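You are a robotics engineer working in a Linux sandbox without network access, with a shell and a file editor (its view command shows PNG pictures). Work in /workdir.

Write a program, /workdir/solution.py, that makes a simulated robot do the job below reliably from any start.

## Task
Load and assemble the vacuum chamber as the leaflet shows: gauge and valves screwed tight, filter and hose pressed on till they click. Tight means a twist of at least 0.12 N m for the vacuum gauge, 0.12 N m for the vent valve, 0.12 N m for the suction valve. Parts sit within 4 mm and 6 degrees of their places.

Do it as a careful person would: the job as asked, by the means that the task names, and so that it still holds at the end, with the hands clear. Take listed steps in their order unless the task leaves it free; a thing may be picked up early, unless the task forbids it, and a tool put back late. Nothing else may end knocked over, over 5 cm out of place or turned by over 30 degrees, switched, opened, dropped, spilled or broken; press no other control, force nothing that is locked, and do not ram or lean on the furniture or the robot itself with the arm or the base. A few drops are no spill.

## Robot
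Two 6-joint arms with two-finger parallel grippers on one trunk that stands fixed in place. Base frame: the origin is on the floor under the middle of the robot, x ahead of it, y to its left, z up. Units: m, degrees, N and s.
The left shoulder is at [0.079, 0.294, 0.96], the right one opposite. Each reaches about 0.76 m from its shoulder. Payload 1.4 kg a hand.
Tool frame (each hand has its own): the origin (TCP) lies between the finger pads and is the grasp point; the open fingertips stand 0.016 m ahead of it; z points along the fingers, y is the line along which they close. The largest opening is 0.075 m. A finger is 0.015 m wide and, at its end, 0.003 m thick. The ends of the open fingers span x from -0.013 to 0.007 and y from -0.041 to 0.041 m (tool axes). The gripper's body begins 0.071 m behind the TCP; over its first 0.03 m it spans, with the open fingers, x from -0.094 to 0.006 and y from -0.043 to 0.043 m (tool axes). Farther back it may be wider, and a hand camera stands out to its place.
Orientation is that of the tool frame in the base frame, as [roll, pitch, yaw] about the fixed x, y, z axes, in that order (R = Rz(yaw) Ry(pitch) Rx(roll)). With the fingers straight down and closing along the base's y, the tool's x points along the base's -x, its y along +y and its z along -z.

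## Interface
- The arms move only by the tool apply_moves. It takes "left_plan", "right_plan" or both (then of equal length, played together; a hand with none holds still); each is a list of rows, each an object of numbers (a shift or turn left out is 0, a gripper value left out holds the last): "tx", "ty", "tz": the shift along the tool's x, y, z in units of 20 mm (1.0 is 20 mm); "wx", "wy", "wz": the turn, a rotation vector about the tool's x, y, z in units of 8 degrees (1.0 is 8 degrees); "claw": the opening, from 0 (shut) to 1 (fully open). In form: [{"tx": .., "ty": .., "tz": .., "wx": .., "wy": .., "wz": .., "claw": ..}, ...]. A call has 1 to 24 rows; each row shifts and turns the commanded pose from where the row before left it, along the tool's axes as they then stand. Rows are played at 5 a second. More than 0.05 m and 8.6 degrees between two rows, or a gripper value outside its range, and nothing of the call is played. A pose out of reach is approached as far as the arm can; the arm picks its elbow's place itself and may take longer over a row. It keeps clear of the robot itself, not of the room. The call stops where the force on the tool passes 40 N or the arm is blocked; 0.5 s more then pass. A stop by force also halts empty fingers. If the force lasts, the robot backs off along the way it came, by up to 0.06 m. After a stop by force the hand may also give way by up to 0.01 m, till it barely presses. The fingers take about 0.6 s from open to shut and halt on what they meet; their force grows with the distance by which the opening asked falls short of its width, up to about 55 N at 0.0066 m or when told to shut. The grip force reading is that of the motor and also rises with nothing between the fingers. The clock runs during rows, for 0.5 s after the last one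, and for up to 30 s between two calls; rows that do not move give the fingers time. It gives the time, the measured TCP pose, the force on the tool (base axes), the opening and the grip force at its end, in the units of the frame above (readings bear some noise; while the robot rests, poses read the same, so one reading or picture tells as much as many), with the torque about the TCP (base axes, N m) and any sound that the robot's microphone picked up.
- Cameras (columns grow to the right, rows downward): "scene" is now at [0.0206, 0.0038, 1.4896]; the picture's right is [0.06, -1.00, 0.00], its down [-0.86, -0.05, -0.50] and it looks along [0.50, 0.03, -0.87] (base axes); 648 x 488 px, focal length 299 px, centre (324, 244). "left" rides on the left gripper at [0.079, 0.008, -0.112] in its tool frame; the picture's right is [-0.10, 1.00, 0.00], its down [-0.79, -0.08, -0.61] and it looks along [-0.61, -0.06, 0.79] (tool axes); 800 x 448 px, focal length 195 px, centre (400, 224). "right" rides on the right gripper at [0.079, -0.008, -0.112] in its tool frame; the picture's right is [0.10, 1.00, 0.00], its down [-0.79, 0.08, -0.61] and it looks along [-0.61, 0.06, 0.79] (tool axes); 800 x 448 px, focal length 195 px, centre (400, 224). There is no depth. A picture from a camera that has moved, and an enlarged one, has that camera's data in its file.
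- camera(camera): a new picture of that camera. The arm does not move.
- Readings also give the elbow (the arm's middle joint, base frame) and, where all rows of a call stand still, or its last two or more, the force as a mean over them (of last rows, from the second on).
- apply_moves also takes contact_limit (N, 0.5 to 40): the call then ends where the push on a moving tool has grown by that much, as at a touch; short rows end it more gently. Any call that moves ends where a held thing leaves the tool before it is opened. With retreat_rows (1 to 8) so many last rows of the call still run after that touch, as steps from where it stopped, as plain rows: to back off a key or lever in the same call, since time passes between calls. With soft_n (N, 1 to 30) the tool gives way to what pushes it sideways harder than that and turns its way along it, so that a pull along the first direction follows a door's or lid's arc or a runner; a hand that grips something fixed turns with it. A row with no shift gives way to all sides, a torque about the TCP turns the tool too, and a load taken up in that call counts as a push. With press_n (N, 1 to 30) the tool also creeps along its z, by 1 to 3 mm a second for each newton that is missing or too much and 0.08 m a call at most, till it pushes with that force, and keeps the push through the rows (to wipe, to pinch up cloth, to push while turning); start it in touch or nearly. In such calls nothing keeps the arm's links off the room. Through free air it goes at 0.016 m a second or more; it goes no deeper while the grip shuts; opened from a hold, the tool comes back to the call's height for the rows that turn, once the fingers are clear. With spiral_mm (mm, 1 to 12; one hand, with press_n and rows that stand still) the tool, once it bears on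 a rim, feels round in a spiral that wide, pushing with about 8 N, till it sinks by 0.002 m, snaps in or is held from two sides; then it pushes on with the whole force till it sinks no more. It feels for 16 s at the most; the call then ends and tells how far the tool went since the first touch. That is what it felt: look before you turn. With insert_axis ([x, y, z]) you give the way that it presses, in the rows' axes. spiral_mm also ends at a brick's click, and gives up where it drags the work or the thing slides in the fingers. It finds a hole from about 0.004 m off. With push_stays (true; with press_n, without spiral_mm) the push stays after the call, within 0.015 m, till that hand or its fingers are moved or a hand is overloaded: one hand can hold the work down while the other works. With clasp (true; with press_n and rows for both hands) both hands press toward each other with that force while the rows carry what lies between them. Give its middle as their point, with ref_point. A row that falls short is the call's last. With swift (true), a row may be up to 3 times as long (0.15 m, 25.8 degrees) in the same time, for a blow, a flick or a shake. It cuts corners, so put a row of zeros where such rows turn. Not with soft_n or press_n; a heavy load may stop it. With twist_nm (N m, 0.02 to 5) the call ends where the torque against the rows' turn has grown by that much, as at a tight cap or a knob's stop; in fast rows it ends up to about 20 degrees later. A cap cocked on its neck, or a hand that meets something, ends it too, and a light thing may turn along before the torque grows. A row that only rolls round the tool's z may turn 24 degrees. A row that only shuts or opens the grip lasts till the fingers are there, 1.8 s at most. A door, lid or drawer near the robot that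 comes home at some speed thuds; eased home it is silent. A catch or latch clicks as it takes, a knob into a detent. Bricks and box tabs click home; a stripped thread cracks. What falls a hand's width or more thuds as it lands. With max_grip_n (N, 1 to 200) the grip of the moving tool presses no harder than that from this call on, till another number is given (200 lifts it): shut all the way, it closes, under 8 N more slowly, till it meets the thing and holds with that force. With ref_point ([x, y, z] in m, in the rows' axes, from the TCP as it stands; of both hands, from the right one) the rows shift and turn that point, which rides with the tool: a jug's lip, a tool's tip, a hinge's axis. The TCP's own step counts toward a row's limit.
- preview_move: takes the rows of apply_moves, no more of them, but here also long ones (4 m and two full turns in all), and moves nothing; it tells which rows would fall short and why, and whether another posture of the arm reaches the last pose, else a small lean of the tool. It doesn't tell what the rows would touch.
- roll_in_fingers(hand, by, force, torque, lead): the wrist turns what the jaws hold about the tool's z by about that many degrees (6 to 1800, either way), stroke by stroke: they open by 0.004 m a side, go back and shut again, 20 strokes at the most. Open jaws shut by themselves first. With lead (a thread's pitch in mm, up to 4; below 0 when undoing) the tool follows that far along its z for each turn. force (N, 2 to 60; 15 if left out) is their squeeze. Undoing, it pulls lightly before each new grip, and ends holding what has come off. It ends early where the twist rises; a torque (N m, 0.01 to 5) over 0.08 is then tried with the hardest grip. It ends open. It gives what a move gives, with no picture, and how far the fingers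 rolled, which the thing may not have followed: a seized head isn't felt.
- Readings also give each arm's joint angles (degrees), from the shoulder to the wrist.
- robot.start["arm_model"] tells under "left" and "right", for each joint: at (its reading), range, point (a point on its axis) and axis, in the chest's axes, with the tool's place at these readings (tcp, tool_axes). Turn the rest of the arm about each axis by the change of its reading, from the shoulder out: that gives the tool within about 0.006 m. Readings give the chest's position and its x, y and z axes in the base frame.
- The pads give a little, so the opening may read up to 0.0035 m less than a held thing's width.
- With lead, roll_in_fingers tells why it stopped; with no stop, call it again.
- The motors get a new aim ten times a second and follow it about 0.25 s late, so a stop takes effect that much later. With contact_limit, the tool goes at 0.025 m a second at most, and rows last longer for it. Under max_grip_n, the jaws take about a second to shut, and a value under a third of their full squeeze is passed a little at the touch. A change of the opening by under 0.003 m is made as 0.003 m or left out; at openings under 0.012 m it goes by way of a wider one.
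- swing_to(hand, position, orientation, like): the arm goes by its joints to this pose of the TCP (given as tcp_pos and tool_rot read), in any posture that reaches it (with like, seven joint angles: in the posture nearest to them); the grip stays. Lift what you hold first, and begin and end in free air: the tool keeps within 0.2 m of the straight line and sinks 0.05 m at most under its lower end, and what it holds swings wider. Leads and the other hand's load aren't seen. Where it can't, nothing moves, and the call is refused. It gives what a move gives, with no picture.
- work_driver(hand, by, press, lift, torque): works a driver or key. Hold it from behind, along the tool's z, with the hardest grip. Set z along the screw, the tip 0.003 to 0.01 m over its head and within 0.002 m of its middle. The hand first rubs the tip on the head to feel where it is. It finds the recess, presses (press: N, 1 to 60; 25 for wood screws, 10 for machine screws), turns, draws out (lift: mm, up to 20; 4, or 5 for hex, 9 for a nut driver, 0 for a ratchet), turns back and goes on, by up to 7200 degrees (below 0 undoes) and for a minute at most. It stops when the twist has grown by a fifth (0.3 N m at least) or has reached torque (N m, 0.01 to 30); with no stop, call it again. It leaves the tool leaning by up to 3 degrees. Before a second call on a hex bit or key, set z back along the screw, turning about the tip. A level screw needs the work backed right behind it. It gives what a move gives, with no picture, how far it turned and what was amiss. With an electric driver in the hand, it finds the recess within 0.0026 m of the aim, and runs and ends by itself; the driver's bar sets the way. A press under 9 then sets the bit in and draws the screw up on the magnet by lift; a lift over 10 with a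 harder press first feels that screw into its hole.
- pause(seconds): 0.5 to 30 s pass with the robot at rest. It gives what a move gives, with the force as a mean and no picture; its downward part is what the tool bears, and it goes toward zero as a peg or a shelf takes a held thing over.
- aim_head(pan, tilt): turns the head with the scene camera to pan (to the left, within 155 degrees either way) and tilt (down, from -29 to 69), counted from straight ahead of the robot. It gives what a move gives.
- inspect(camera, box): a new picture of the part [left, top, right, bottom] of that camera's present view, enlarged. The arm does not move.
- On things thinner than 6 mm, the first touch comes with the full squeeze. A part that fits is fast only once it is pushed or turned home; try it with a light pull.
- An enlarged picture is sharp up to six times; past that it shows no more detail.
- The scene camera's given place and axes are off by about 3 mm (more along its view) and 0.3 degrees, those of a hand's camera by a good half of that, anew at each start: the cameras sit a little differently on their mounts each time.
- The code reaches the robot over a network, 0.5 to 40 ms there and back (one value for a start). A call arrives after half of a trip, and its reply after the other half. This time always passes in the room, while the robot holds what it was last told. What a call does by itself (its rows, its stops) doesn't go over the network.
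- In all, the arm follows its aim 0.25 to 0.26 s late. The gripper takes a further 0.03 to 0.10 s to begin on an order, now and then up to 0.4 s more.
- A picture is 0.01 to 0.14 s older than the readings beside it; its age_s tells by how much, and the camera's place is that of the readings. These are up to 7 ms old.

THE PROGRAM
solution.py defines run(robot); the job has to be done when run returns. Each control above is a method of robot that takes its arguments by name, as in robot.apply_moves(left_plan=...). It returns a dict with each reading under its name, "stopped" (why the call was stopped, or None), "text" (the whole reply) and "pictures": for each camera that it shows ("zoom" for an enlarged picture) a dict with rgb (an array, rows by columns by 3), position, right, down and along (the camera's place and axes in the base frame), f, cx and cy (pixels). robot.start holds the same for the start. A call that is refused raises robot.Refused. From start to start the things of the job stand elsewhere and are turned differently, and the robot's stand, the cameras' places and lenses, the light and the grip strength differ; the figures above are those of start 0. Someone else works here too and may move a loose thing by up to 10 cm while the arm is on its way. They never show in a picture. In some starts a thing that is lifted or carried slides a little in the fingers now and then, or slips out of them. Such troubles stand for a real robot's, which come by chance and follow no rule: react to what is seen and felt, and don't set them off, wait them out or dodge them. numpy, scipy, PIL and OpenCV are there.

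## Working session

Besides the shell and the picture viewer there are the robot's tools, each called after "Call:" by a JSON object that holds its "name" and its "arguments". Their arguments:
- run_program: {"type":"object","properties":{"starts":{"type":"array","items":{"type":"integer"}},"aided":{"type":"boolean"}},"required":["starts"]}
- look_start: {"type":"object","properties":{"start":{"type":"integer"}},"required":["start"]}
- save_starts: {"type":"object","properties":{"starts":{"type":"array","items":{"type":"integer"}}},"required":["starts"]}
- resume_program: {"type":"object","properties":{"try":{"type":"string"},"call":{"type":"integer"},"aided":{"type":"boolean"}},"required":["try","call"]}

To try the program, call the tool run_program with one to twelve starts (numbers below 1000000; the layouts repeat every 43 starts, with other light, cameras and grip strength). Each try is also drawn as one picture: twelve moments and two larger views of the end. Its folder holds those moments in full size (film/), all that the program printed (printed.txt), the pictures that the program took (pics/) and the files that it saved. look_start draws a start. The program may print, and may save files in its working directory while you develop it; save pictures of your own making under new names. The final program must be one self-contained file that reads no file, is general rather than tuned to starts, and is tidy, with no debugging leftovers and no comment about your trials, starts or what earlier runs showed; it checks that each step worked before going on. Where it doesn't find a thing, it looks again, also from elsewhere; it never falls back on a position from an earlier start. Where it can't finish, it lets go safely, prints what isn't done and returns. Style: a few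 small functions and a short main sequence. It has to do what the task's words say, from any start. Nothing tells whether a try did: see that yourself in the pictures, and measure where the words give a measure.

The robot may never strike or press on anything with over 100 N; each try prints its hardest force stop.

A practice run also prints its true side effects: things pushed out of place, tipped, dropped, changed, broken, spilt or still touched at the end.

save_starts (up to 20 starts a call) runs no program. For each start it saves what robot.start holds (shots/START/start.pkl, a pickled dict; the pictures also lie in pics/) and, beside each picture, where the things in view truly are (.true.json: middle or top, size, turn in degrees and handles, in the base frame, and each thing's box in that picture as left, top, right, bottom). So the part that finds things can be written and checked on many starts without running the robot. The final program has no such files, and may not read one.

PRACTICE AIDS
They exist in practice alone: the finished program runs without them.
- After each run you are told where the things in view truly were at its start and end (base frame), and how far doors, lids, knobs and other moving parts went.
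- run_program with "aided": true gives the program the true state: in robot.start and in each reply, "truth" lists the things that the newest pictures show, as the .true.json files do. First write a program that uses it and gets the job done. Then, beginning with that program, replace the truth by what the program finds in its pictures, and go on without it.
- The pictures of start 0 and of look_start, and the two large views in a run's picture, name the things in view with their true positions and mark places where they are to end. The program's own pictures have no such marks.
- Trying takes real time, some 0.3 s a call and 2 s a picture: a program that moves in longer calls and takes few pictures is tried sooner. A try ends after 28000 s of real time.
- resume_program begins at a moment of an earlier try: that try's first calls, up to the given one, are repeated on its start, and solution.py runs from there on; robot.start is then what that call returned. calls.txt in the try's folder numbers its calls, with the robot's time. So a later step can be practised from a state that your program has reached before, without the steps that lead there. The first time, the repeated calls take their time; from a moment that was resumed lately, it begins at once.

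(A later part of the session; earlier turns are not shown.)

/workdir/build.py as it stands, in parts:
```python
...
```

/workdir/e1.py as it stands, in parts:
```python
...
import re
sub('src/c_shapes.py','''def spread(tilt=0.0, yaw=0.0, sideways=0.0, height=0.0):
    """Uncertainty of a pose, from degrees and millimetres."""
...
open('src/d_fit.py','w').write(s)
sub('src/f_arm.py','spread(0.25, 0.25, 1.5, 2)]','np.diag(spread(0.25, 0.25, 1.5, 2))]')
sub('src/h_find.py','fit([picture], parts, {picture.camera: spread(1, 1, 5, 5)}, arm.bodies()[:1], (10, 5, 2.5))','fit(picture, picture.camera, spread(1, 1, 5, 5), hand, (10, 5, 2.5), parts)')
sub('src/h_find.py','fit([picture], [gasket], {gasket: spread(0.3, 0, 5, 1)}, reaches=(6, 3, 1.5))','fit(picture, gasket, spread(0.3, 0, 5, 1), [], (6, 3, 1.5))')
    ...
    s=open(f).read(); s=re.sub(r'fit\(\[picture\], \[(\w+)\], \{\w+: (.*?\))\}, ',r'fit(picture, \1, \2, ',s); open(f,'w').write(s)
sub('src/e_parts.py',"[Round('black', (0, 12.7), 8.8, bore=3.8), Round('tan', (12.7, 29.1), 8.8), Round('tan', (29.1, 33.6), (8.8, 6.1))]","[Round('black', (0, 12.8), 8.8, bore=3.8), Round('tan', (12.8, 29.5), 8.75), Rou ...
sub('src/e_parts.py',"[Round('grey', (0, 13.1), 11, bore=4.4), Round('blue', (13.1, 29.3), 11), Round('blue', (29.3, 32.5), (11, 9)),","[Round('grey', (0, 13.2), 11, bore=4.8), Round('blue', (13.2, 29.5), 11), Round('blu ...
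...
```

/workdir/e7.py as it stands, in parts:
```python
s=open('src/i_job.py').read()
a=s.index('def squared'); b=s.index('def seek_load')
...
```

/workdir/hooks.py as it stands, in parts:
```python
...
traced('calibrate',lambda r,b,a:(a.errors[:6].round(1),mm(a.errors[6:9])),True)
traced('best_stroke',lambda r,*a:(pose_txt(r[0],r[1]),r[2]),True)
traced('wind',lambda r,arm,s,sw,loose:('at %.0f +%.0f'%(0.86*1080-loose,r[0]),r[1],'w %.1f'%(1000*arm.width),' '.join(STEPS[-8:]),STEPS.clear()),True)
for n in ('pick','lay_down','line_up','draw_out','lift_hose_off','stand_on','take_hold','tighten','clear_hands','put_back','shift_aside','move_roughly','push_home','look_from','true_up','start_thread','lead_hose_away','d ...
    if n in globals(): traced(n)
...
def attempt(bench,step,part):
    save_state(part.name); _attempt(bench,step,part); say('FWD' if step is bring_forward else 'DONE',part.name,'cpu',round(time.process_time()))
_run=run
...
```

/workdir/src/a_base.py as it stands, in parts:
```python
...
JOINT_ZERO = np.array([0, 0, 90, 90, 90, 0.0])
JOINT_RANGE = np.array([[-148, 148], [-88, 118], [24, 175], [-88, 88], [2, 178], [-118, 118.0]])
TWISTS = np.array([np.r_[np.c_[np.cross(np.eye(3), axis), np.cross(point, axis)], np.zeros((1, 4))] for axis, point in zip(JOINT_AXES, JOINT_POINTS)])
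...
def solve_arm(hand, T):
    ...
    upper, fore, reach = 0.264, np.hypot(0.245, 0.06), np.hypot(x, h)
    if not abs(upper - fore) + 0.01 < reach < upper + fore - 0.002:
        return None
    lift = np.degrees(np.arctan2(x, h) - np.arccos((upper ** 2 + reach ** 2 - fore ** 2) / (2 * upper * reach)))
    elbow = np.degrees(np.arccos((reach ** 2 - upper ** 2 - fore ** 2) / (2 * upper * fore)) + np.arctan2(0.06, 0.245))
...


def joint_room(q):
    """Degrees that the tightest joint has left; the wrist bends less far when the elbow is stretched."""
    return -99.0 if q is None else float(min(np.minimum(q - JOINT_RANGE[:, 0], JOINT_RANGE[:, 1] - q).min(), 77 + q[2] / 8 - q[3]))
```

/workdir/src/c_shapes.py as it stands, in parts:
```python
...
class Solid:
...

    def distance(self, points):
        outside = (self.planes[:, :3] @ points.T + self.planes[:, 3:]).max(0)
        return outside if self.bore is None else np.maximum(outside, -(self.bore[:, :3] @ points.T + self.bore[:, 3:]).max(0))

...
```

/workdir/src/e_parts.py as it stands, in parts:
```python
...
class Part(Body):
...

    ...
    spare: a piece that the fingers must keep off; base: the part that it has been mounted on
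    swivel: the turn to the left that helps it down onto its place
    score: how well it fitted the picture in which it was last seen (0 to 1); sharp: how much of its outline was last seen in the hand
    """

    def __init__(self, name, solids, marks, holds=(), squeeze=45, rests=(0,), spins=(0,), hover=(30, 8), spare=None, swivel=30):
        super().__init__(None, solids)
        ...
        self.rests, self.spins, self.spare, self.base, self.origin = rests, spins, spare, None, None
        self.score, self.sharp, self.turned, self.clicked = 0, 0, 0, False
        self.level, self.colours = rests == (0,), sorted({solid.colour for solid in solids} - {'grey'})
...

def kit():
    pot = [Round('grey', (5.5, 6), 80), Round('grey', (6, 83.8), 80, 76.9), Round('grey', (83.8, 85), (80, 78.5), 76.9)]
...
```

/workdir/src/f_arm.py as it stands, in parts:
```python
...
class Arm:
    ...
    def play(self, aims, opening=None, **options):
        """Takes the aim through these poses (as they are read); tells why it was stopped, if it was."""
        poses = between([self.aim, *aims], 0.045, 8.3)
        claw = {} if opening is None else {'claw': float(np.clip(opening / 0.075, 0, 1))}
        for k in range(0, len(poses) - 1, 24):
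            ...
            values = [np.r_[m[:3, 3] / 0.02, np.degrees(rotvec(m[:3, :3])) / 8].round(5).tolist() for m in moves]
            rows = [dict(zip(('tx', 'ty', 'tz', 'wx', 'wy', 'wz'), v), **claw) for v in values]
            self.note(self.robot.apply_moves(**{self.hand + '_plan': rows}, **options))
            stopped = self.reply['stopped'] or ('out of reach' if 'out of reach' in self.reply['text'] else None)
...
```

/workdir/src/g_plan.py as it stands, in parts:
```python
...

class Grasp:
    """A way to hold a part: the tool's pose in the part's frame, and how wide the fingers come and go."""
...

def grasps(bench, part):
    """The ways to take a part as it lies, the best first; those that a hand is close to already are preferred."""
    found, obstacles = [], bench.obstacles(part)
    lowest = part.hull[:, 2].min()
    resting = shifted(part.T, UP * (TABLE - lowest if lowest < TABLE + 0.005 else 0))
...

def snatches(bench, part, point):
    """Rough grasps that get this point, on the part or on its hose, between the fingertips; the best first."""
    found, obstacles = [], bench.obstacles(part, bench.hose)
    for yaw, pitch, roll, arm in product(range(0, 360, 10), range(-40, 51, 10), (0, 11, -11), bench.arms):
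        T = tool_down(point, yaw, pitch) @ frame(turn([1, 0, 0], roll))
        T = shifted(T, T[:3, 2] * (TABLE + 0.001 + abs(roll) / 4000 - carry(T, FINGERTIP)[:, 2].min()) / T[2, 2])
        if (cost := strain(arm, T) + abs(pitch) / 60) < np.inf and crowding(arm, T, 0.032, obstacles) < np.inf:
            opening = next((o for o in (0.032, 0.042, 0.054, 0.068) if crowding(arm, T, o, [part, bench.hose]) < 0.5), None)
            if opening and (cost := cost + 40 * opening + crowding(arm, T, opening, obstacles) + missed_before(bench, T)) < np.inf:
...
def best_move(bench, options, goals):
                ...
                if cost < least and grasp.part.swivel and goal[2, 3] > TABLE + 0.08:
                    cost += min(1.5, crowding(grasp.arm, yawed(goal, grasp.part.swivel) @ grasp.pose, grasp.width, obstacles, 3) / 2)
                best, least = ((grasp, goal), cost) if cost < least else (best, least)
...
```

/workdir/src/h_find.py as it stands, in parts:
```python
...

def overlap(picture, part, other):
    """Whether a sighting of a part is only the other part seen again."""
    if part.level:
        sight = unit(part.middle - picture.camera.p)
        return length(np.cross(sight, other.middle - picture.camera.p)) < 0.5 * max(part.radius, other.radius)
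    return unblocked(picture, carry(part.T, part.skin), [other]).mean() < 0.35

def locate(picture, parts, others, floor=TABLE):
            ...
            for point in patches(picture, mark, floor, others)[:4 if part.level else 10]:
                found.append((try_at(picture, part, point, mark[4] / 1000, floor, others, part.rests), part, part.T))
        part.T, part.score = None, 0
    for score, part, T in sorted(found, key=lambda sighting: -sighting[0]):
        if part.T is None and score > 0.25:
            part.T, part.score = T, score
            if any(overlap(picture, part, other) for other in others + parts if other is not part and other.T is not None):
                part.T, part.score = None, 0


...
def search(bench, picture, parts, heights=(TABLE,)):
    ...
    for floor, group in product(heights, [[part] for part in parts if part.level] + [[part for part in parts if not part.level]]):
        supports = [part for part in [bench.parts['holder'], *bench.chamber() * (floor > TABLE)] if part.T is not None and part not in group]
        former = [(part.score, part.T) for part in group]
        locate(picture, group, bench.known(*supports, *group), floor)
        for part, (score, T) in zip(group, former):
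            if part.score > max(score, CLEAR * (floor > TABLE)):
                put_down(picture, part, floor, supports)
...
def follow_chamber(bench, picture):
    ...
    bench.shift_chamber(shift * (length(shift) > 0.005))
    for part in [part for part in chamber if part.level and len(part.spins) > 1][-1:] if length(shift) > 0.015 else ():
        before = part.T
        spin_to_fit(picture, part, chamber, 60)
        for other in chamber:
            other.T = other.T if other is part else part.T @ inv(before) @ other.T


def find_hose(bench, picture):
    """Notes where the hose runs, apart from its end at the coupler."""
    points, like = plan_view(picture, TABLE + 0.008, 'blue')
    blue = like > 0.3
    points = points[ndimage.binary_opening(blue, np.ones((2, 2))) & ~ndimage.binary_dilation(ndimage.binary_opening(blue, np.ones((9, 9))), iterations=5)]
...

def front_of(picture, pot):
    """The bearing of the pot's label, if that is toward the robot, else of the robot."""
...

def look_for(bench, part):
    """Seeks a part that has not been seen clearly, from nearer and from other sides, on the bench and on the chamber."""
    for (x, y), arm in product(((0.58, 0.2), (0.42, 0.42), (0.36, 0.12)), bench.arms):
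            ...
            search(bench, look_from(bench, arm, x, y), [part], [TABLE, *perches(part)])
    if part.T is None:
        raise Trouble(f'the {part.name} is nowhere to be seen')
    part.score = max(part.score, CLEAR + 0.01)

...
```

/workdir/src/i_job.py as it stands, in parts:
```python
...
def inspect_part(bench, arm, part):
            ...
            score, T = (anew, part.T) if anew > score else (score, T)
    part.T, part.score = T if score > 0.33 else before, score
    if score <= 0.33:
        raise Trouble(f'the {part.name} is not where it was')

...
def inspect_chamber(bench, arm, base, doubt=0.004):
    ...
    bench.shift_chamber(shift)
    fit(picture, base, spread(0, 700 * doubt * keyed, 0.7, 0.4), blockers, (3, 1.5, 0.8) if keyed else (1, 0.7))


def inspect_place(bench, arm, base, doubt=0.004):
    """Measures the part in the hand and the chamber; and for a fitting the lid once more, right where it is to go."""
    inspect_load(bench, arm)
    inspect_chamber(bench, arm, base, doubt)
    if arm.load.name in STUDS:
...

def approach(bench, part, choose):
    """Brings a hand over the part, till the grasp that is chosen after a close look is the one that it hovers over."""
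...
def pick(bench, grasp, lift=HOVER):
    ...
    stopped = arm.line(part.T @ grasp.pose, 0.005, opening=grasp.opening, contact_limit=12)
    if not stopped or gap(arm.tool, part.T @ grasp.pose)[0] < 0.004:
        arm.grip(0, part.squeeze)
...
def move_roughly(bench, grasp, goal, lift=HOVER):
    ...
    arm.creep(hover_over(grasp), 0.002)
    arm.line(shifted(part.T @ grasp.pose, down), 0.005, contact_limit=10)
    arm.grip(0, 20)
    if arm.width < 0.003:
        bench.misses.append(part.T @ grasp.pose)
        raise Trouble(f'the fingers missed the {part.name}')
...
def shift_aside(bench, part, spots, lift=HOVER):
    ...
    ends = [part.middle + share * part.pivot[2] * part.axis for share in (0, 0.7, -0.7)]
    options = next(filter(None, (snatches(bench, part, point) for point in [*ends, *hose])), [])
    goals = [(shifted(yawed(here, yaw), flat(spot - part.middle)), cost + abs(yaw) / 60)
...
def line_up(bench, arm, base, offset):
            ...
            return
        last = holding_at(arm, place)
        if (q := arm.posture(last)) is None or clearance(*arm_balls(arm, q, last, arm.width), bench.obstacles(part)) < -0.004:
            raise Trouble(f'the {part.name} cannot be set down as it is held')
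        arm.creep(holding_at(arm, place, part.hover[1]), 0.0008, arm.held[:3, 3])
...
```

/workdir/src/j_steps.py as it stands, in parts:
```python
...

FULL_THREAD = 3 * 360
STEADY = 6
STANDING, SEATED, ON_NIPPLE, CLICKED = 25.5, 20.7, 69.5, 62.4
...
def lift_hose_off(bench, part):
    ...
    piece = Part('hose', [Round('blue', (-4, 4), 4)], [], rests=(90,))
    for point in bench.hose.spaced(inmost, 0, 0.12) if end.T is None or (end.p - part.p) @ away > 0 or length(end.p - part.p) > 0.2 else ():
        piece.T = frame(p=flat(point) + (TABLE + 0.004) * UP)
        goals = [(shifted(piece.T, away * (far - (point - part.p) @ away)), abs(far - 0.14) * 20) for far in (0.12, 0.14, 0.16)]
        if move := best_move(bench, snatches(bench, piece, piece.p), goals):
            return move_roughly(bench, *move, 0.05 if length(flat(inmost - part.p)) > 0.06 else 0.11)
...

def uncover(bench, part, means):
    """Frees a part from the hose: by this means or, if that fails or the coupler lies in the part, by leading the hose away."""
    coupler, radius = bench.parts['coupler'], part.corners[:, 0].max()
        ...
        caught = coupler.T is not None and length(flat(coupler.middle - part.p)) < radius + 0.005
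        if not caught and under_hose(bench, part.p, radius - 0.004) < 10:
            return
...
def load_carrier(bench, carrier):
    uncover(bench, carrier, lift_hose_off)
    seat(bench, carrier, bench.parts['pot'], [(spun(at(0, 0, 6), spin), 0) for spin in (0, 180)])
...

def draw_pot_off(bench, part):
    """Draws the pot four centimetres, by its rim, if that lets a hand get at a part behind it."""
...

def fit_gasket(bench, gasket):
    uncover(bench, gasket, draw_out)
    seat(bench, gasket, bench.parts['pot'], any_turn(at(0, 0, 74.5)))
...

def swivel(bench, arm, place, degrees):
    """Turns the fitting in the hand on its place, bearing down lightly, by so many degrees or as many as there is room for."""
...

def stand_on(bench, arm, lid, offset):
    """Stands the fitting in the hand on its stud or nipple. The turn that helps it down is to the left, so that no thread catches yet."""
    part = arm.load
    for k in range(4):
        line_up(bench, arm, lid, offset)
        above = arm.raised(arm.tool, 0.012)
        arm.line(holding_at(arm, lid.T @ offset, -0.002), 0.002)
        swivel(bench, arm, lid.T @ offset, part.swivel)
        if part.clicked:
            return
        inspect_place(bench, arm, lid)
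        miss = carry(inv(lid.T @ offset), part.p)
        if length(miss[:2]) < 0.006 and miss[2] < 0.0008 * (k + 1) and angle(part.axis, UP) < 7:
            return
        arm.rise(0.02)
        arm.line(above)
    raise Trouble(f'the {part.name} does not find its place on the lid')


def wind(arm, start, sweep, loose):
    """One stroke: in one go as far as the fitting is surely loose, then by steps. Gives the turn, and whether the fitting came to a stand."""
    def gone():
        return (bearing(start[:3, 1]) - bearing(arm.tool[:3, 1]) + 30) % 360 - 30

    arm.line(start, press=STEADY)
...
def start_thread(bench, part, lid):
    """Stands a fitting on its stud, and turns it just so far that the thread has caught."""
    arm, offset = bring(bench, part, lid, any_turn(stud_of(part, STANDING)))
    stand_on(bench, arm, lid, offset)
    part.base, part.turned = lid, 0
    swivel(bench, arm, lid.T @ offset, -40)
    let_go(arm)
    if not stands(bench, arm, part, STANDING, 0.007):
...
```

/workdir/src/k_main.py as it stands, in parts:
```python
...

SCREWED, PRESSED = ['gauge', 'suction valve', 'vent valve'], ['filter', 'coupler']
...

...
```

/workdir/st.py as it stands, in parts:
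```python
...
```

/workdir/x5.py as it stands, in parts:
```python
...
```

```bash
cd /workdir && cat ed.py && python - <<'E'
from ed import sub
# near full stretch
sub('src/a_base.py',"[24, 175], [-88, 88], [2, 178]","[14, 175], [-88, 88], [2, 178]")
sub('src/a_base.py',"""    if not abs(upper - fore) + 0.01 < reach < upper + fore - 0.002:
        return None
""","""    if not abs(upper - fore) + 0.01 < reach < upper + fore + 0.004:
        return None
    reach = min(reach, upper + fore - 0.0001)
""")
sub('src/a_base.py',"""JOINT_RANGE[:, 1] - q).min(), 77 + q[2] / 8 - q[3]))""","""JOINT_RANGE[:, 1] - q).min(), q[2] - 24, 77 + q[2] / 8 - q[3]))""")
# opening late
sub('src/f_arm.py','''        """Takes the aim through these poses (as they are read); tells why it was stopped, if it was."""
        poses = between([self.aim, *aims], 0.045, 8.3)
''','''        """Takes the aim through these poses (as they are read), and the fingers to an opening in the last rows; tells why it was stopped, if it was."""
        poses = between([self.aim, *aims], 0.045, 8.3)
''')
sub('src/f_arm.py',"""            rows = [dict(zip(('tx', 'ty', 'tz', 'wx', 'wy', 'wz'), v), **claw) for v in values]
""","""            rows = [dict(zip(('tx', 'ty', 'tz', 'wx', 'wy', 'wz'), v), **(claw if n >= len(poses) - 6 else {})) for n, v in enumerate(values, k)]
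""")
# hose direction
sub('src/c_shapes.py','''    def distance(self, points):
        distances = points[:, 2]''','''    def course(self, point):
        """The way that the thing runs at this point."""
        near = self.points[self.tree.query_ball_point(point, 0.018)]
        return np.linalg.svd(near - near.mean(0))[2][0]

    def distance(self, points):
        distances = points[:, 2]''')
sub('src/g_plan.py','''def snatches(bench, part, point):
    """Rough grasps that get this point, on the part or on its hose, between the fingertips; the best first."""
    found, obstacles = [], bench.obstacles(part, bench.hose)
''','''def snatches(bench, part, point, on_hose):
    """Rough grasps that get this point, on the part or on its hose, between the fingertips; the best first."""
    found, obstacles, course = [], bench.obstacles(part, bench.hose), bench.hose.course(point) if on_hose else np.zeros(3)
''')
sub('src/g_plan.py',"""        if (cost := strain(arm, T) + abs(pitch) / 60) < np.inf and crowding(arm, T, 0.032, obstacles) < np.inf:
""","""        askew = abs(T[:3, 1] @ course)
        if askew < 0.55 and (cost := strain(arm, T) + abs(pitch) / 60 + askew) < np.inf and crowding(arm, T, 0.032, obstacles) < np.inf:
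""")
sub('src/g_plan.py','''class Grasp:''','''def touches(arm, T, opening, obstacles, depth=0.0):
    """Whether the pose T is out of reach, or takes the arm deeper than that into a thing."""
    return joint_room(q := arm.posture(T)) < -2 or clearance(*arm_balls(arm, q, T, opening), obstacles) < -depth


class Grasp:''')
sub('src/g_plan.py','''def grasps(bench, part):
    """The ways to take a part as it lies, the best first; those that a hand is close to already are preferred."""
    found, obstacles = [], bench.obstacles(part)
''','''def grasps(bench, part, *without):
    """The ways to take a part as it lies, the best first; those that a hand is close to already are preferred."""
    found, obstacles = [], bench.obstacles(part, *without)
''')
sub('src/g_plan.py',"yawed(goal, grasp.part.swivel)","yawed(goal, -grasp.part.swivel)")
sub('src/e_parts.py',"    swivel: the turn to the left that helps it down onto its place\n","    swivel: the turn to the right that helps it down onto its place; refuted: where a close look has not found it\n")
sub('src/e_parts.py',"spare=None, swivel=30):","spare=None, swivel=35):")
sub('src/e_parts.py',"self.score, self.sharp, self.turned, self.clicked = 0, 0, 0, False","self.score, self.sharp, self.turned, self.clicked, self.refuted = 0, 0, 0, False, []")
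sub('src/e_parts.py','''def kit():''','''def lying_cup(name):
    solids = [Round('white', (0, 57), (18.3, 22)), Round('white', (57, 58), 23.25)]
    return Part(name, solids, [('white', 20, 0, 17, 22)], [(0, z, 41.5) for z in (36, 28, 44)], squeeze=10, rests=(86,))


def kit():''')
# finding
sub('src/h_find.py',"""                found.append((try_at(picture, part, point, mark[4] / 1000, floor, others, part.rests), part, part.T))
""","""                score, sight = try_at(picture, part, point, mark[4] / 1000, floor, others, part.rests), unit(part.middle - picture.camera.p)
                refuted = any(length(np.cross(sight, place - picture.camera.p)) < 0.015 for place in part.refuted)
                found.append((score * (0.65 if refuted else 1), part, part.T))
""") if False else sub('src/h_find.py',"""                found.append((try_at(picture, part, point, mark[4] / 1000, floor, others, part.rests), part, part.T))
""","""                score = try_at(picture, part, point, mark[4] / 1000, floor, others, part.rests)
                refuted = any(off_sight(picture, part, place) < 0.015 for place in part.refuted)
                found.append((score * (0.65 if refuted else 1), part, part.T))
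""")
sub('src/h_find.py','''def overlap(picture, part, other):
    """Whether a sighting of a part is only the other part seen again."""
    if part.level:
        sight = unit(part.middle - picture.camera.p)
        return length(np.cross(sight, other.middle - picture.camera.p)) < 0.5 * max(part.radius, other.radius)
''','''def off_sight(picture, part, point):
    """How far a point lies from the line of sight to a part."""
    return length(np.cross(unit(part.middle - picture.camera.p), point - picture.camera.p))


def overlap(picture, part, other):
    """Whether a sighting of a part is only the other part seen again."""
    if part.level:
        return off_sight(picture, part, other.middle) < 0.5 * max(part.radius, other.radius)
''')
sub('src/h_find.py',"""        supports = [part for part in [bench.parts['holder'], *bench.chamber() * (floor > TABLE)] if part.T is not None and part not in group]
""","""        supports = [part for part in [bench.parts['holder'], *bench.chamber() * (floor > TABLE)]
                    if part.T is not None and all(part.marks != sought.marks for sought in group)]
""")
sub('src/h_find.py',"if part.score > max(score, CLEAR * (floor > TABLE)):","if part.score > max(score, (CLEAR if part.level else 0.5) * (floor > TABLE)):")
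sub('src/h_find.py',"""    for part in [part for part in chamber if part.level and len(part.spins) > 1][-1:] if length(shift) > 0.015 else ():
        before = part.T
        spin_to_fit(picture, part, chamber, 60)
        for other in chamber:
            other.T = other.T if other is part else part.T @ inv(before) @ other.T
""","""    moved = length(shift) > 0.015
    for part in [part for part in chamber if part.level and len(part.spins) > 1][-1:] if moved or guide is lid else ():
        before = part.T
        spin_to_fit(picture, part, chamber, 60)
        for other in chamber:
            if other is not part and (moved or other.base is lid):
                other.T = part.T @ inv(before) @ other.T
""")
sub('src/h_find.py','''def front_of(picture, pot):''','''def follow_hose(bench):
    """If the coupler is not seen and the hose runs in under the trunk, takes it to be there."""
    coupler, inmost = bench.parts['coupler'], min(bench.hose.points, key=lambda point: point[0], default=None)
    if coupler.score < CLEAR and not coupler.base and inmost is not None and inmost[0] < 0.225:
        coupler.T, coupler.score = lying_at(coupler, inmost - [0.06, 0, 0], SIDEWAYS[:3, :3]), CLEAR + 0.01


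def front_of(picture, pot):''')
sub('src/h_find.py',"""    find_hose(bench, picture)
    find_room(bench, picture)
""","""    find_hose(bench, picture)
    find_room(bench, picture)
    follow_hose(bench)
""")
# job
sub('src/i_job.py',"""    part.T, part.score = T if score > 0.33 else before, score
    if score <= 0.33:
        raise Trouble""","""    part.T, part.score = T, score
    if score < 0.33 or (not part.level and agreement(picture, part, blockers) < 0.38):
        part.T, part.score, part.refuted = before, 0, [*part.refuted, middle]
        raise Trouble""")
sub('src/i_job.py',"""    fit(picture, base, spread(0, 700 * doubt * keyed, 0.7, 0.4), blockers, (3, 1.5, 0.8) if keyed else (1, 0.7))
""","""    fit(picture, base, spread(0, 700 * doubt * keyed, 0.7, 0.4), blockers, (3, 1.5, 0.8) if keyed else (1, 0.7))
    if keyed and (clear := agreement(picture, base, blockers)) < 0.48:
        before = base.T
        spin_to_fit(picture, base, blockers, 30)
        fit(picture, base, spread(0, 3, 1.5, 1.5), blockers, (4, 2, 0.8))
        base.T = base.T if agreement(picture, base, blockers) > clear + 0.1 else before
""")
s=open('src/i_job.py').read()
a=s.index('def approach('); b=s.index('    if not stopped or gap(')
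s=s[:a]+'''def home_in(bench, grasp):
    """Centres the hand over a grasp by close looks; tells whether the grasp holds up to them."""
    arm, part = grasp.arm, grasp.part
    for _ in range(3):
        arm.creep(hover_over(grasp), 0.0015)
        before = part.T
        inspect_part(bench, arm, part)
        if len(part.spins) > 1 and not part.level:
            grasp.pose = spun(np.eye(4), bearing((inv(part.T) @ before)[:3, 0])) @ grasp.pose
        if not hovers(arm, T := part.T @ grasp.pose) or touches(arm, T, grasp.opening, bench.obstacles(part, bench.table)):
            return False
        if gap(part.T, before)[0] < 0.003:
            break
    return True


def approach(bench, part, choose):
    """Brings a hand over the part, till the grasp that is chosen after a close look is the one that it hovers over; gives that, and its goal."""
    for looks in range(6):
        options = grasps(bench, part)
        at_hand = [grasp for grasp in options if looks > 1 and hovers(grasp.arm, part.T @ grasp.pose)]
        if (move := at_hand and choose(at_hand) or choose(options)) is None:
            raise OutOfReach(f'no hand can take the {part.name} toward its place')
        grasp = move[0]
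        if not looks or not hovers(grasp.arm, part.T @ grasp.pose):
            hover(bench, grasp)
            inspect_part(bench, grasp.arm, part)
        elif home_in(bench, grasp):
            return move
    raise Trouble(f'no grasp on the {part.name} holds up to a close look')


def pick(bench, grasp, lift=HOVER):
    arm, part = grasp.arm, grasp.part
    if abs(arm.width - grasp.opening) > 0.003:
        arm.grip(grasp.opening)
    stopped = arm.line(part.T @ grasp.pose, 0.005, contact_limit=12)
'''+s[b:]
open('src/i_job.py','w').write(s)
sub('src/i_job.py',"""    arm.line(shifted(part.T @ grasp.pose, down), 0.005, contact_limit=10)
    arm.grip(0, 20)
    if arm.width < 0.003:
""","""    for limit in (10, 14):
        if arm.tool[2, 3] > (part.T @ grasp.pose)[2, 3] + 0.003:
            arm.line(shifted(part.T @ grasp.pose, down), 0.005, contact_limit=limit)
    arm.grip(0, 20)
    if not 0.003 < arm.width < 2 * part.radius:
""")
sub('src/i_job.py',"(snatches(bench, part, point) for point in [*ends, *hose])","(snatches(bench, part, point, k >= len(ends)) for k, point in enumerate([*ends, *hose]))")
sub('src/i_job.py',"""        last = holding_at(arm, place)
        if (q := arm.posture(last)) is None or clearance(*arm_balls(arm, q, last, arm.width), bench.obstacles(part)) < -0.004:
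""","""        if touches(arm, holding_at(arm, place), arm.width, bench.obstacles(part), 0.004):
""")
# steps
sub('src/j_steps.py',"""    for point in bench.hose.spaced(inmost, 0, 0.12) if end.T is None or (end.p - part.p) @ away > 0 or length(end.p - part.p) > 0.2 else ():
""","""    points = [point for point in bench.hose.spaced(inmost, 0, 0.14) if length(point - part.p) > 0.1]
    for point in points if end.T is None or (end.p - part.p) @ away > 0 or length(end.p - part.p) > 0.2 else ():
""")
sub('src/j_steps.py',"snatches(bench, piece, piece.p)","snatches(bench, piece, piece.p, True)")
sub('src/j_steps.py','''def uncover(bench, part, means):
    """Frees a part from the hose: by this means or, if that fails or the coupler lies in the part, by leading the hose away."""''','''def uncover(bench, part, brim, means):
    """Frees a part, but for its brim, from the hose: by this means or, if that fails or the coupler lies in the part, by leading the hose away."""''')
sub('src/j_steps.py',"under_hose(bench, part.p, radius - 0.004) < 10","under_hose(bench, part.p, radius - brim) < 10")
sub('src/j_steps.py',"uncover(bench, carrier, lift_hose_off)","uncover(bench, carrier, 0.013, lift_hose_off)")
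sub('src/j_steps.py',"uncover(bench, gasket, draw_out)","uncover(bench, gasket, 0.004, draw_out)")
s=open('src/j_steps.py').read()
a=s.index('def draw_pot_off('); b=s.index('def fit_gasket(')
s=s[:a]+'''def stand_up(bench, cup):
    """If a cup is seen lying on the bench, stands it up."""
    cup.T, lying = None, lying_cup(cup.name)
    search(bench, scan(bench.robot, 'scene'), [lying])
    if lying.score > CLEAR:
        goals = [(frame(turn(UP, spin), spot), cost) for spot, cost in free_spots(bench, lying, lying.middle) for spin in range(0, 360, 15)]
        lay_down(bench, *fetch(bench, lying, goals))
        survey(bench)


def best_draw(bench, fittings):
    """The grasp on the pot's rim and the shift of the pot that best let the hands get at these fittings, or None."""
    def access():
        return sum(min(10, len(grasps(bench, fitting, *fittings))) for fitting in fittings)

    pot, others = bench.parts['pot'], bench.obstacles(*bench.chamber(), bench.table)
    options, best, most = grasps(bench, pot), None, access() + 2
    need = min(0.008, clearance(carry(pot.T, pot.skin), 0, others) - 0.002)
    for way in map(heading, range(90, 271, 30)):
        in_line = [grasp for grasp in options if abs(way @ unit(flat(carry(pot.T, grasp.pose[:3, 3]) - pot.p))) > 0.9]
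        for distance in (0.04, 0.07, 0.1, 0.13):
            goal = shifted(pot.T, distance * way)
            if goal[0, 3] < 0.35 or clearance(carry(goal, pot.skin), 0, others) < need or not (move := best_move(bench, in_line, [(goal, 0)])):
                break
            bench.shift_chamber(distance * way)
            best, most = ((move[0], distance * way), worth) if (worth := access() - 30 * distance) > most else (best, most)
            bench.shift_chamber(-distance * way)
    return best


def draw_pot_off(bench, part):
    """Draws the pot by its rim, if it keeps the hands from a fitting."""
    pot, carrier = bench.parts['pot'], bench.parts['carrier']
    near = [other for other in bench.known() if not other.level and other.score > CLEAR and length(flat(other.middle - pot.p)) < 0.25]
    if part in near and len(grasps(bench, part, *near)) < 3 and (draw := best_draw(bench, near)):
        (grasp, shift), arm = draw, draw[0].arm
        hover(bench, grasp)
        inspect_chamber(bench, arm, carrier)
        arm.creep(hover_over(grasp), 0.002)
        arm.line(pot.T @ grasp.pose, 0.005, contact_limit=15)
        arm.grip(0, 40)
        before, facing = arm.tool, bearing(carrier.T[:3, 0])
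        arm.line(shifted(before, shift), 0.003)
        bench.shift_chamber(flat(arm.tool[:3, 3] - before[:3, 3]))
        let_go(arm, 0.06)
        inspect_chamber(bench, arm, carrier)
        turned = wrap(bearing(carrier.T[:3, 0]) - facing)
        pot.T = yawed(pot.T, turned * (abs(turned) > 2.5))
        survey(bench)


def bring_forward(bench, part):
    """Moves a fitting to a stopover while that can be done, if the closed chamber would be in the way of taking it."""
    pot = bench.parts['pot']
    closed = [Body(pot.T, [Round('grey', (74, 100), 87), Round('grey', (100, 150), 72)])]
    if length(flat(part.middle - pot.p)) > 0.2:
        return
    options = grasps(bench, part, *(bench.parts[name] for name in takewhile(lambda name: name != part.name, SCREWED)))
    if sum(crowding(grasp.arm, part.T @ grasp.pose, grasp.opening, closed) < np.inf for grasp in options) < 4:
        goals = [(pot.T @ at(0, 0, 83) @ offset, cost) for offset, cost in any_turn(stud_of(part, STANDING))]
        grasp, goal = approach(bench, part, lambda options: by_stopover(bench, part, options, goals))
        pick(bench, grasp)
        lay_down(bench, grasp.arm, goal)


'''+s[b:]
a=s.index('def swivel('); b=s.index('def wind(')
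s=s[:a]+'''def stand_on(bench, arm, lid, offset):
    """Stands the fitting in the hand on its stud or nipple, with a bit of a turn to help it down; one that has missed is turned back before it is lifted."""
    part = arm.load
    for k in range(4):
        line_up(bench, arm, lid, offset)
        above = arm.raised(arm.tool, 0.012)
        arm.line(holding_at(arm, lid.T @ offset, -0.002), 0.002)
        turns = [holding_at(arm, lid.T @ offset, 0, -spin) for spin in np.linspace(0, part.swivel, 8)]
        poses = [arm.tool, *takewhile(lambda T: crowding(arm, T, arm.width, bench.obstacles(part), 2) < 1, turns)]
        arm.play(arm.aims_along(poses, 3))
        arm.relax()
        if part.clicked:
            return
        inspect_place(bench, arm, lid)
        miss = carry(inv(lid.T @ offset), part.p)
        if length(miss[:2]) < 0.007 and miss[2] < (0.0028 + 0.0003 * k if length(miss[:2]) < 0.0025 else 0.001) and angle(part.axis, UP) < 7:
            return
        arm.play(arm.aims_along([arm.tool, *poses[::-1], yawed(poses[0], 2)]))
        arm.rise(0.02)
        arm.line(above)
    raise Trouble(f'the {part.name} does not find its place on the lid')


'''+s[b:]
open('src/j_steps.py','w').write(s)
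sub('src/j_steps.py','''    """Stands a fitting on its stud, and turns it just so far that the thread has caught."""
''','')
sub('src/j_steps.py',"    swivel(bench, arm, lid.T @ offset, -40)\n","")
sub('src/j_steps.py',"FULL_THREAD = 3 * 360\n","SCREWED, PRESSED = ['gauge', 'suction valve', 'vent valve'], ['filter', 'coupler']\nFULL_THREAD = 3 * 360\n")
sub('src/k_main.py',"""SCREWED, PRESSED = ['gauge', 'suction valve', 'vent valve'], ['filter', 'coupler']
STAGES = [(load_carrier, ['carrier']), (load_cup, ['first cup', 'second cup']), (bring_forward, [*SCREWED, 'filter']), (fit_gasket, ['gasket']),
          (bring_forward, ['coupler']), (close_lid, ['lid']), (screw_on, SCREWED), (press_on, PRESSED)]
""","""STAGES = [(load_carrier, ['carrier']), (load_cup, ['first cup', 'second cup']), (draw_pot_off, SCREWED + PRESSED), (bring_forward, [*SCREWED, 'filter']),
          (fit_gasket, ['gasket']), (bring_forward, ['coupler']), (close_lid, ['lid']), (screw_on, SCREWED), (press_on, PRESSED)]
""")
sub('src/k_main.py',"    look_for(bench, part)\n    try:","    if step is load_cup and part.score < CLEAR:\n        stand_up(bench, part)\n    look_for(bench, part)\n    try:")
sub('src/k_main.py',"step is bring_forward","step in (draw_pot_off, bring_forward)")
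sub('src/k_main.py',"if 'gauge' in names:","if step in (draw_pot_off, screw_on):")
sub('hooks.py',"'lead_hose_away','draw_pot_off')","'lead_hose_away','stand_up')")
sub('hooks.py',"traced('best_stroke'","traced('best_draw',lambda r,*a:r and (pose_txt(r[0].arm,r[0].part.T@r[0].pose),mm(r[1])))\ntraced('home_in',lambda r,*a:r,True)\ntraced('best_stroke'")
sub('hooks.py',"'FWD' if step is bring_forward else","'FWD' if step in (bring_forward,draw_pot_off) else")
E
python build.py hooks.py x5.py; cat mock.py
```

```text
def sub(path,old,new,count=1):
    s=open('/workdir/'+path).read(); assert old in s,(path,old); open('/workdir/'+path,'w').write(s.replace(old,new,count))
"""dry run of the whole job with ideal arms, on surveyed layouts"""
from d1 import *; import core, traceback, glob, io, os
G=vars(core); out=[]; clock=[0.0]; VERB=os.environ.get('V')
def say(x):
    out.append(x)
    if VERB: print('%5d'%clock[0],x,flush=True)
def txt(arm,T): return '%s%+.0f'%(arm.hand[0],np.degrees(np.arctan2(-T[2,0],-T[2,2])))
def play(self,aims,opening=None,**o):
    poses=between([self.aim,*aims],0.045,8.3); clock[0]+=0.2*(len(poses)-1)+0.5*(1+(len(poses)-2)//24)
    q=solve_arm(self.hand,poses[-1])
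    if q is None: raise Trouble('MOCK reach')
    self.aim=self.read=poses[-1]; self.q=q; self.reply={'text':'','time_s':0}
    if opening is not None:
        self.width=opening
        if opening==0:
            clock[0]+=1; p=min([p for p in B.known() if p.holds and p.name!='pot' and p.T is not None],key=lambda p:min(abs(length(carry(inv(p.T),self.tool[:3,3])-[0,0,h[1]/1000])-h[0]/1000)+(p.base is not None and p.name=='gasket') for h in p.holds))
            self.width=(p.holds[0][2]/1000 if p.level or abs(self.tool[:3,1]@p.axis)<0.7 else 2*p.pivot[2])-0.001
def aim_for(self,q,drive=0,press=0):
    if press>17 and self.load: self.load.clicked=True
    return chain(self.hand,np.clip(q,*JOINT_RANGE.T))[0]
Arm.play=play; Arm.aim_for=aim_for; Arm.look=lambda *a:None
def load_(b,a): a.load.T=a.tool@a.held
def part_(b,a,p):
    if not p.level and p.hull[:,2].min()<TABLE+0.02 and 100<angle(p.axis,UP)<110:
        T=p.T; p.T=lying_at(p,p.middle,turn(np.cross(UP,p.axis),p.rests[0]-angle(p.axis,UP))@T[:3,:3])
def sits_(b,a,p,base,off,*k): p.T=base.T@off; return True
_wind=wind
def wind_(arm,start,sweep,loose):
    g,s=_wind(arm,start,sweep,loose); return g,0.86*1080-loose+g>1040
def survey_(b):
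    park(b); b.parts['lid'].base and setattr(b,'spots',SP)
def stop(b,p,m):
    if under_hose(b,p.p,p.corners[:,0].max()-0.004)>=10:
        say('HOSE')
        try: m(b,p)
        except OutOfReach: say('LEAD'); lead_hose_away(b,p); b.hose=Cloud([])
        if p.name=='carrier': b.hose=Cloud([])
G.update(inspect_load=load_,inspect_part=part_,inspect_chamber=lambda *a:0,inspect_place=lambda b,a,*k:load_(b,a),sits=sits_,wind=wind_,survey=survey_,spin_to_fit=lambda *a:0,uncover=stop)
def wrap_(name,f):
    old=G[name]
    def g(*a,**k):
        f(*a,**k); return old(*a,**k)
    G[name]=g
wrap_('pick',lambda b,g,*a:say(txt(g.arm,g.part.T@g.pose)))
wrap_('lay_down',lambda b,a,goal:say(('^' if goal[2,2]>0.9 else '_')+(str(goal[:3,3].round(2)) if VERB else '')))
wrap_('move_roughly',lambda b,g,goal,*a:say('rough %s %s open %.0f to %s'%(txt(g.arm,g.part.T@g.pose),(g.part.T@g.pose)[:3,3].round(2),1000*g.opening,(goal@g.pose)[:3,3].round(2))))
wrap_('draw_pot_off',lambda b,p:say('POT'))
wrap_('line_up',lambda b,a,base,o:say('>'+txt(a,base.T@o@inv(a.held))[1:]))
wrap_('true_up',lambda b,lid:setattr(lid,'T',yawed(lid.T,-4)) if len(lid.solids)>24 else 0)
class L(pickle.Unpickler):
    def persistent_load(s,n): return G.get(n)
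def layout(n):
    b=setup(0); f=sorted(glob.glob('runs/03[2-5]_start%d/state_*.pkl'%n),key=lambda f:int(f.split('_')[-1][:-4]))
    if os.path.exists('v/survey%d.pkl'%n): Ts,h,b.spots,b.area=pickle.load(open('v/survey%d.pkl'%n,'rb'))
    else: o,_=L(open(f[0],'rb')).load(); Ts,h,b.spots,b.area={k:p.T for k,p in o.parts.items()},o.hose.points,o.spots,o.area
    b.hose=Cloud(h)
    if n==17: Ts['suction valve']=frame(turn(UP,90)@turn([0,1,0],91),(0.595,0.005,0.751)); b.area=Delaunay([carry(T,b.parts[k].pivot)[:2] for k,T in Ts.items()]); b.spots=b.spots[b.area.find_simplex(b.spots[:,:2])>=0]
    for k,T in Ts.items(): b.parts[k].T=T
    return b
if __name__=='__main__':
  for n in map(int,sys.argv[1:]):
    B=b=layout(n); [setattr(p,'score',1) for p in b.known()]; del out[:]; clock[0]=0; t0=time.time()
    g=np.array([(x,y,TABLE) for x in np.arange(0.2,0.7,0.036) for y in np.arange(-0.5,0.6,0.036)]); SP=g[(b.area.find_simplex(g[:,None,:2]+ring_points(0.02,0,4)[:,:2])>=0).all(1)]
    for step,names in STAGES:
        if step is screw_on: survey_(b)
        for name in names:
            if os.environ.get('UPTO') and name==os.environ['UPTO']: break
            p=b.parts[name]; say(('|' if step is not bring_forward else '~')+name[:4])
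            if p.T is None: say('UNSEEN'); p.T=frame(p=(0.3,-0.3,TABLE))
            try:
                p.score=b.parts['pot'].score=1
                try: attempt(b,step,p)
                except OutOfReach: say('SHIFTED'); b.hose=Cloud([]) if name=='coupler' else b.hose; attempt(b,step,p)
            except Trouble as e:
                say('FAIL(%s: %s)'%('/'.join(f.name for f in traceback.extract_tb(e.__traceback__)[1:] if f.name not in('g','stop')),e))
                for a in b.arms: a.load=None
                try: clear_hands(b)
                except Trouble as e: say('FAIL2(%s)'%e)
                if step in (screw_on,press_on) and p.T is not None: p.T=b.parts['lid'].T@stud_of(p,20.7 if step is screw_on else 61.4); b.parts['lid'].absorb(p)
        if os.environ.get('UPTO') in names: break
    print(n,'%.0fs/%.0fs'%(time.time()-t0,clock[0]),' '.join(out),flush=True)
```

```bash
cd /workdir && python - <<'E'
from ed import sub
sub('src/h_find.py',"    find_room(bench, picture)\n    follow_hose(bench)\n","    find_room(bench, picture)\n")
sub('src/h_find.py',"""    if part.T is None:
        raise Trouble(f'the {part.name} is nowhere to be seen')
""","""    if part.spare and part.score < CLEAR and not part.base:
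        follow_hose(bench, part)
    if part.T is None:
        raise Trouble(f'the {part.name} is nowhere to be seen')
""")
sub('src/h_find.py','''def follow_hose(bench):
    """If the coupler is not seen and the hose runs in under the trunk, takes it to be there."""
    coupler, inmost = bench.parts['coupler'], min(bench.hose.points, key=lambda point: point[0], default=None)
    if coupler.score < CLEAR and not coupler.base and inmost is not None and inmost[0] < 0.225:
        coupler.T, coupler.score = lying_at(coupler, inmost - [0.06, 0, 0], SIDEWAYS[:3, :3]), CLEAR + 0.01


''','')
sub('src/h_find.py','''def look_for(bench, part):''','''def follow_hose(bench, coupler):
    """If the hose runs in under the trunk, takes its unseen end to be there."""
    inmost = min(bench.hose.points, key=lambda point: point[0], default=None)
    if inmost is not None and inmost[0] < 0.225:
        coupler.T = lying_at(coupler, inmost - [0.06, 0, 0], SIDEWAYS[:3, :3])


def look_for(bench, part):''')
sub('mock.py',"def stop(b,p,m):\n    if under_hose(b,p.p,p.corners[:,0].max()-0.004)>=10:","def stop(b,p,brim,m):\n    if under_hose(b,p.p,p.corners[:,0].max()-brim)>=10:")
sub('mock.py',"wrap_('draw_pot_off',lambda b,p:say('POT'))","_bd=best_draw\ndef bd(b,f):\n    r=_bd(b,f); say('POT%s'%(r and (txt(r[0].arm,r[0].part.T@r[0].pose),r[1].round(2)[:2],(b.parts['pot'].p+r[1]).round(2)[:2]),)); return r\nG['best_draw']=bd")
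sub('mock.py',"say(('|' if step is not bring_forward else '~')+name[:4])","step is draw_pot_off or say(('|' if step is not bring_forward else '~')+name[:4])")
E
python build.py hooks.py x5.py
cat > q8.py <<'E'
import sys; from case import *
for f in sorted(glob.glob('runs/037_start*/case_*_inspect_chamber.pkl'))[int(sys.argv[1])::14]:
    name,B,a,k,pics,truth=load(f); p=a[2]
    if len(p.spins)<2: continue
    y0=bearing(p.T[:3,0]); t=[t for t in truth if t['name']==TRUE[p.name]]
    if not t: continue
    per=180 if p.name=='carrier' else 360
    try: inspect_chamber(*a); r=''
    except Trouble: r='TROUBLE'
    print('%s%.0f>%.1f%s'%(p.name[0],wrap(y0-t[0]['yaw'],per),wrap(bearing(p.T[:3,0])-t[0]['yaw'],per),r),end=' ')
E
(python q8.py 0; python q8.py 5; python mock.py 17) > o1.txt 2>&1 & python mock.py 27 25 > o2.txt 2>&1; wait; cat o1.txt o2.txt
```

```text
l-1>-0.8 l-21>-0.5 l-23>-0.4 l-0>-0.1 l-1>-0.1 l-0>0.1 l-15>-0.2 l-14>-0.5 l-12>0.3 l-16>0.0 l-17>-0.3 c-1>-1.2 l-15>-0.5 l-14>-0.3 l-12>-0.5 l-11>-0.3 l-11>0.3 l-13>-0.0 l-12>-0.4 l-11>-0.3 c-0>0.0 l-16>-0.5 l-10>0.5 l-10>0.6 l-11>0.4 l-11>0.5 c0>0.3 l-3>-0.0 l-1>-0.4 l1>0.4 c-1>-0.0 c-1>-0.6 l-19>-0.2 l-24>-0.4 l0>-0.0 l-0>-0.1 c-0>-0.8 l-13>-0.7 l-13>0.4 l-16>0.0 l-18>-0.1 c-0>-0.1 l-22>-0.3 c-1>-0.8 l-15>-0.4 l-12>-0.4 l-11>-0.3 l-11>-0.2 l-13>0.2 l-13>-0.4 l-11>-0.0 c-0>-0.7 l-14>0.1 l-10>0.5 l-11>0.4 l-11>0.4 l-11>0.6 c-0>-0.2 l-0>-0.2 l0>-0.3 l0>0.1 17 226s/861s |carr l+20 >+20 |firs l+10 >+10 |seco l-10 >-10 POT('l+0', array([-0.03,  0.02]), array([0.43, 0.07])) ~gaug ~suct ~vent ~filt |gask l-0 >+0 ~coup |lid r+20 >+20 |gaug r+30 >+30 |suct r+39 _ l+41 >-50 |vent r+43 >-50 l+10 |filt r+25 >-70 l+30 |coup l-15 _ l+30 >-60
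Traceback (most recent call last):
  File "/workdir/mock.py", line 65, in <module>
    B=b=layout(n); [setattr(p,'score',1) for p in b.known()]; del out[:]; clock[0]=0; t0=time.time()
        ~~~~~~^^^
  File "/workdir/mock.py", line 58, in layout
    else: o,_=L(open(f[0],'rb')).load(); Ts,h,b.spots,b.area={k:p.T for k,p in o.parts.items()},o.hose.points,o.spots,o.area
                     ~^^^
IndexError: list index out of range
```

```bash
cd /workdir && grep -H "STATE\|MISHAP" runs/037_start{17,25,27}/out.txt | sed -n '/second cup/,$p' | cut -c10-130 | grep -v "first cup\|carrier" | head -60; cat > q9.py <<'E'
from st import *
import time
run,n=sys.argv[1],int(sys.argv[2]); b,tag=state(run,n); t0=time.time()
for p in b.parts.values(): p.refuted=[]; p.swivel=0 if p.level else 10 if p.spare else 35
for a in b.arms: a.lag=np.zeros(6)
g=np.array([(x,y,TABLE) for x in np.arange(0.2,0.7,0.036) for y in np.arange(-0.5,0.6,0.036)]); mock.SP=g[(b.area.find_simplex(g[:,None,:2]+ring_points(0.02,0,4)[:,:2])>=0).all(1)]
print({p.name[:4]:(p.middle[:2].round(2).tolist(),round(p.score,2)) for p in b.known() if not p.level or p.name=='pot'})
for step,names in STAGES[2:]:
    if step is screw_on: survey_(b)
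    for name in names:
        p=b.parts[name]; step is draw_pot_off or say(('|' if step is not bring_forward else '~')+name[:4])
        try:
            p.score=b.parts['pot'].score=1
            try: attempt(b,step,p)
            except OutOfReach: say('SHIFTED'); attempt(b,step,p)
        except Trouble as e:
            say('FAIL(%s: %s)'%('/'.join(f.name for f in traceback.extract_tb(e.__traceback__)[1:] if f.name not in('g','stop')),e))
            for a in b.arms: a.load=None
            clear_hands(b)
            if step in (screw_on,press_on) and p.T is not None: p.T=b.parts['lid'].T@stud_of(p,20.7 if step is screw_on else 61.4); b.parts['lid'].absorb(p)
print(run,'%.0fs/%.0fs'%(time.time()-t0,clock[0]),' '.join(out),flush=True)
E
```

```text
start17/out.txt:[177 443s] STATE 177 second cup
start17/out.txt:[217 522s] STATE 217 gauge
start17/out.txt:[217 522s] STATE 217 suction valve
start17/out.txt:[226 556s] MISHAP no hand can get at the suction valve do_stage/attempt/attempt/shift_aside
start17/out.txt:[236 577s] STATE 236 vent valve
start17/out.txt:[236 577s] STATE 236 filter
start17/out.txt:[236 577s] STATE 236 suction valve
start17/out.txt:[245 612s] MISHAP no hand can get at the suction valve do_stage/attempt/attempt/shift_aside
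start17/out.txt:[255 630s] STATE 255 suction valve
start17/out.txt:[276 702s] MISHAP no hand can get at the suction valve do_stage/attempt/attempt/shift_aside
start17/out.txt:[290 716s] STATE 290 suction valve
start17/out.txt:[299 750s] MISHAP no hand can get at the suction valve do_stage/attempt/attempt/shift_aside
start25/out.txt:[94 218s] STATE 94 second cup
start25/out.txt:[137 293s] STATE 137 gauge
start25/out.txt:[137 293s] STATE 137 suction valve
start25/out.txt:[137 293s] STATE 137 vent valve
start25/out.txt:[137 293s] STATE 137 filter
start25/out.txt:[137 293s] MISHAP no hand can get at the filter do_stage/attempt/attempt/shift_aside
start25/out.txt:[146 293s] STATE 146 filter
start25/out.txt:[146 293s] MISHAP no hand can get at the filter do_stage/attempt/attempt/shift_aside
start25/out.txt:[155 293s] STATE 155 filter
start25/out.txt:[155 293s] MISHAP no hand can get at the filter do_stage/attempt/attempt/shift_aside
start25/out.txt:[164 293s] STATE 164 filter
start25/out.txt:[164 293s] MISHAP no hand can get at the filter do_stage/attempt/attempt/shift_aside
start25/out.txt:[173 293s] STATE 173 gasket
start25/out.txt:[240 580s] STATE 240 coupler
start25/out.txt:[240 580s] STATE 240 lid
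start25/out.txt:[282 651s] STATE 282 gauge
start25/out.txt:[342 774s] MISHAP the gauge is not seen on its stud do_stage/attempt/attempt/screw_on/start_thread
start25/out.txt:[356 784s] STATE 356 suction valve
start25/out.txt:[480 1035s] MISHAP the suction valve has left its stud do_stage/attempt/attempt/screw_on/tighten
start25/out.txt:[493 1043s] STATE 493 vent valve
start25/out.txt:[589 1201s] MISHAP the vent valve is not seen on its stud do_stage/attempt/attempt/screw_on/start_thread
start27/out.txt:[76 171s] STATE 76 second cup
start27/out.txt:[114 235s] STATE 114 gauge
start27/out.txt:[114 235s] STATE 114 suction valve
start27/out.txt:[143 318s] MISHAP no hand can get at the suction valve do_stage/attempt/attempt/shift_aside
start27/out.txt:[155 330s] STATE 155 vent valve
start27/out.txt:[155 330s] STATE 155 filter
start27/out.txt:[155 330s] STATE 155 suction valve
start27/out.txt:[173 378s] MISHAP no hand can get at the suction valve do_stage/attempt/attempt/shift_aside
start27/out.txt:[182 392s] STATE 182 suction valve
start27/out.txt:[201 443s] MISHAP no hand can get at the suction valve do_stage/attempt/attempt/shift_aside
start27/out.txt:[210 459s] STATE 210 suction valve
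start27/out.txt:[228 508s] MISHAP no hand can get at the suction valve do_stage/attempt/attempt/shift_aside
start27/out.txt:[237 522s] STATE 237 gasket
start27/out.txt:[267 609s] STATE 267 coupler
start27/out.txt:[267 609s] STATE 267 lid
start27/out.txt:[312 697s] STATE 312 gauge
start27/out.txt:[350 794s] MISHAP the lid is not where it was do_stage/attempt/attempt/screw_on/start_thread/stand_on/lin
start27/out.txt:[365 814s] STATE 365 suction valve
start27/out.txt:[373 847s] MISHAP no hand can get at the suction valve do_stage/attempt/attempt/shift_aside
start27/out.txt:[382 865s] STATE 382 vent valve
start27/out.txt:[420 948s] MISHAP the vent valve is not seen on its stud do_stage/attempt/attempt/screw_on/start_thread
```

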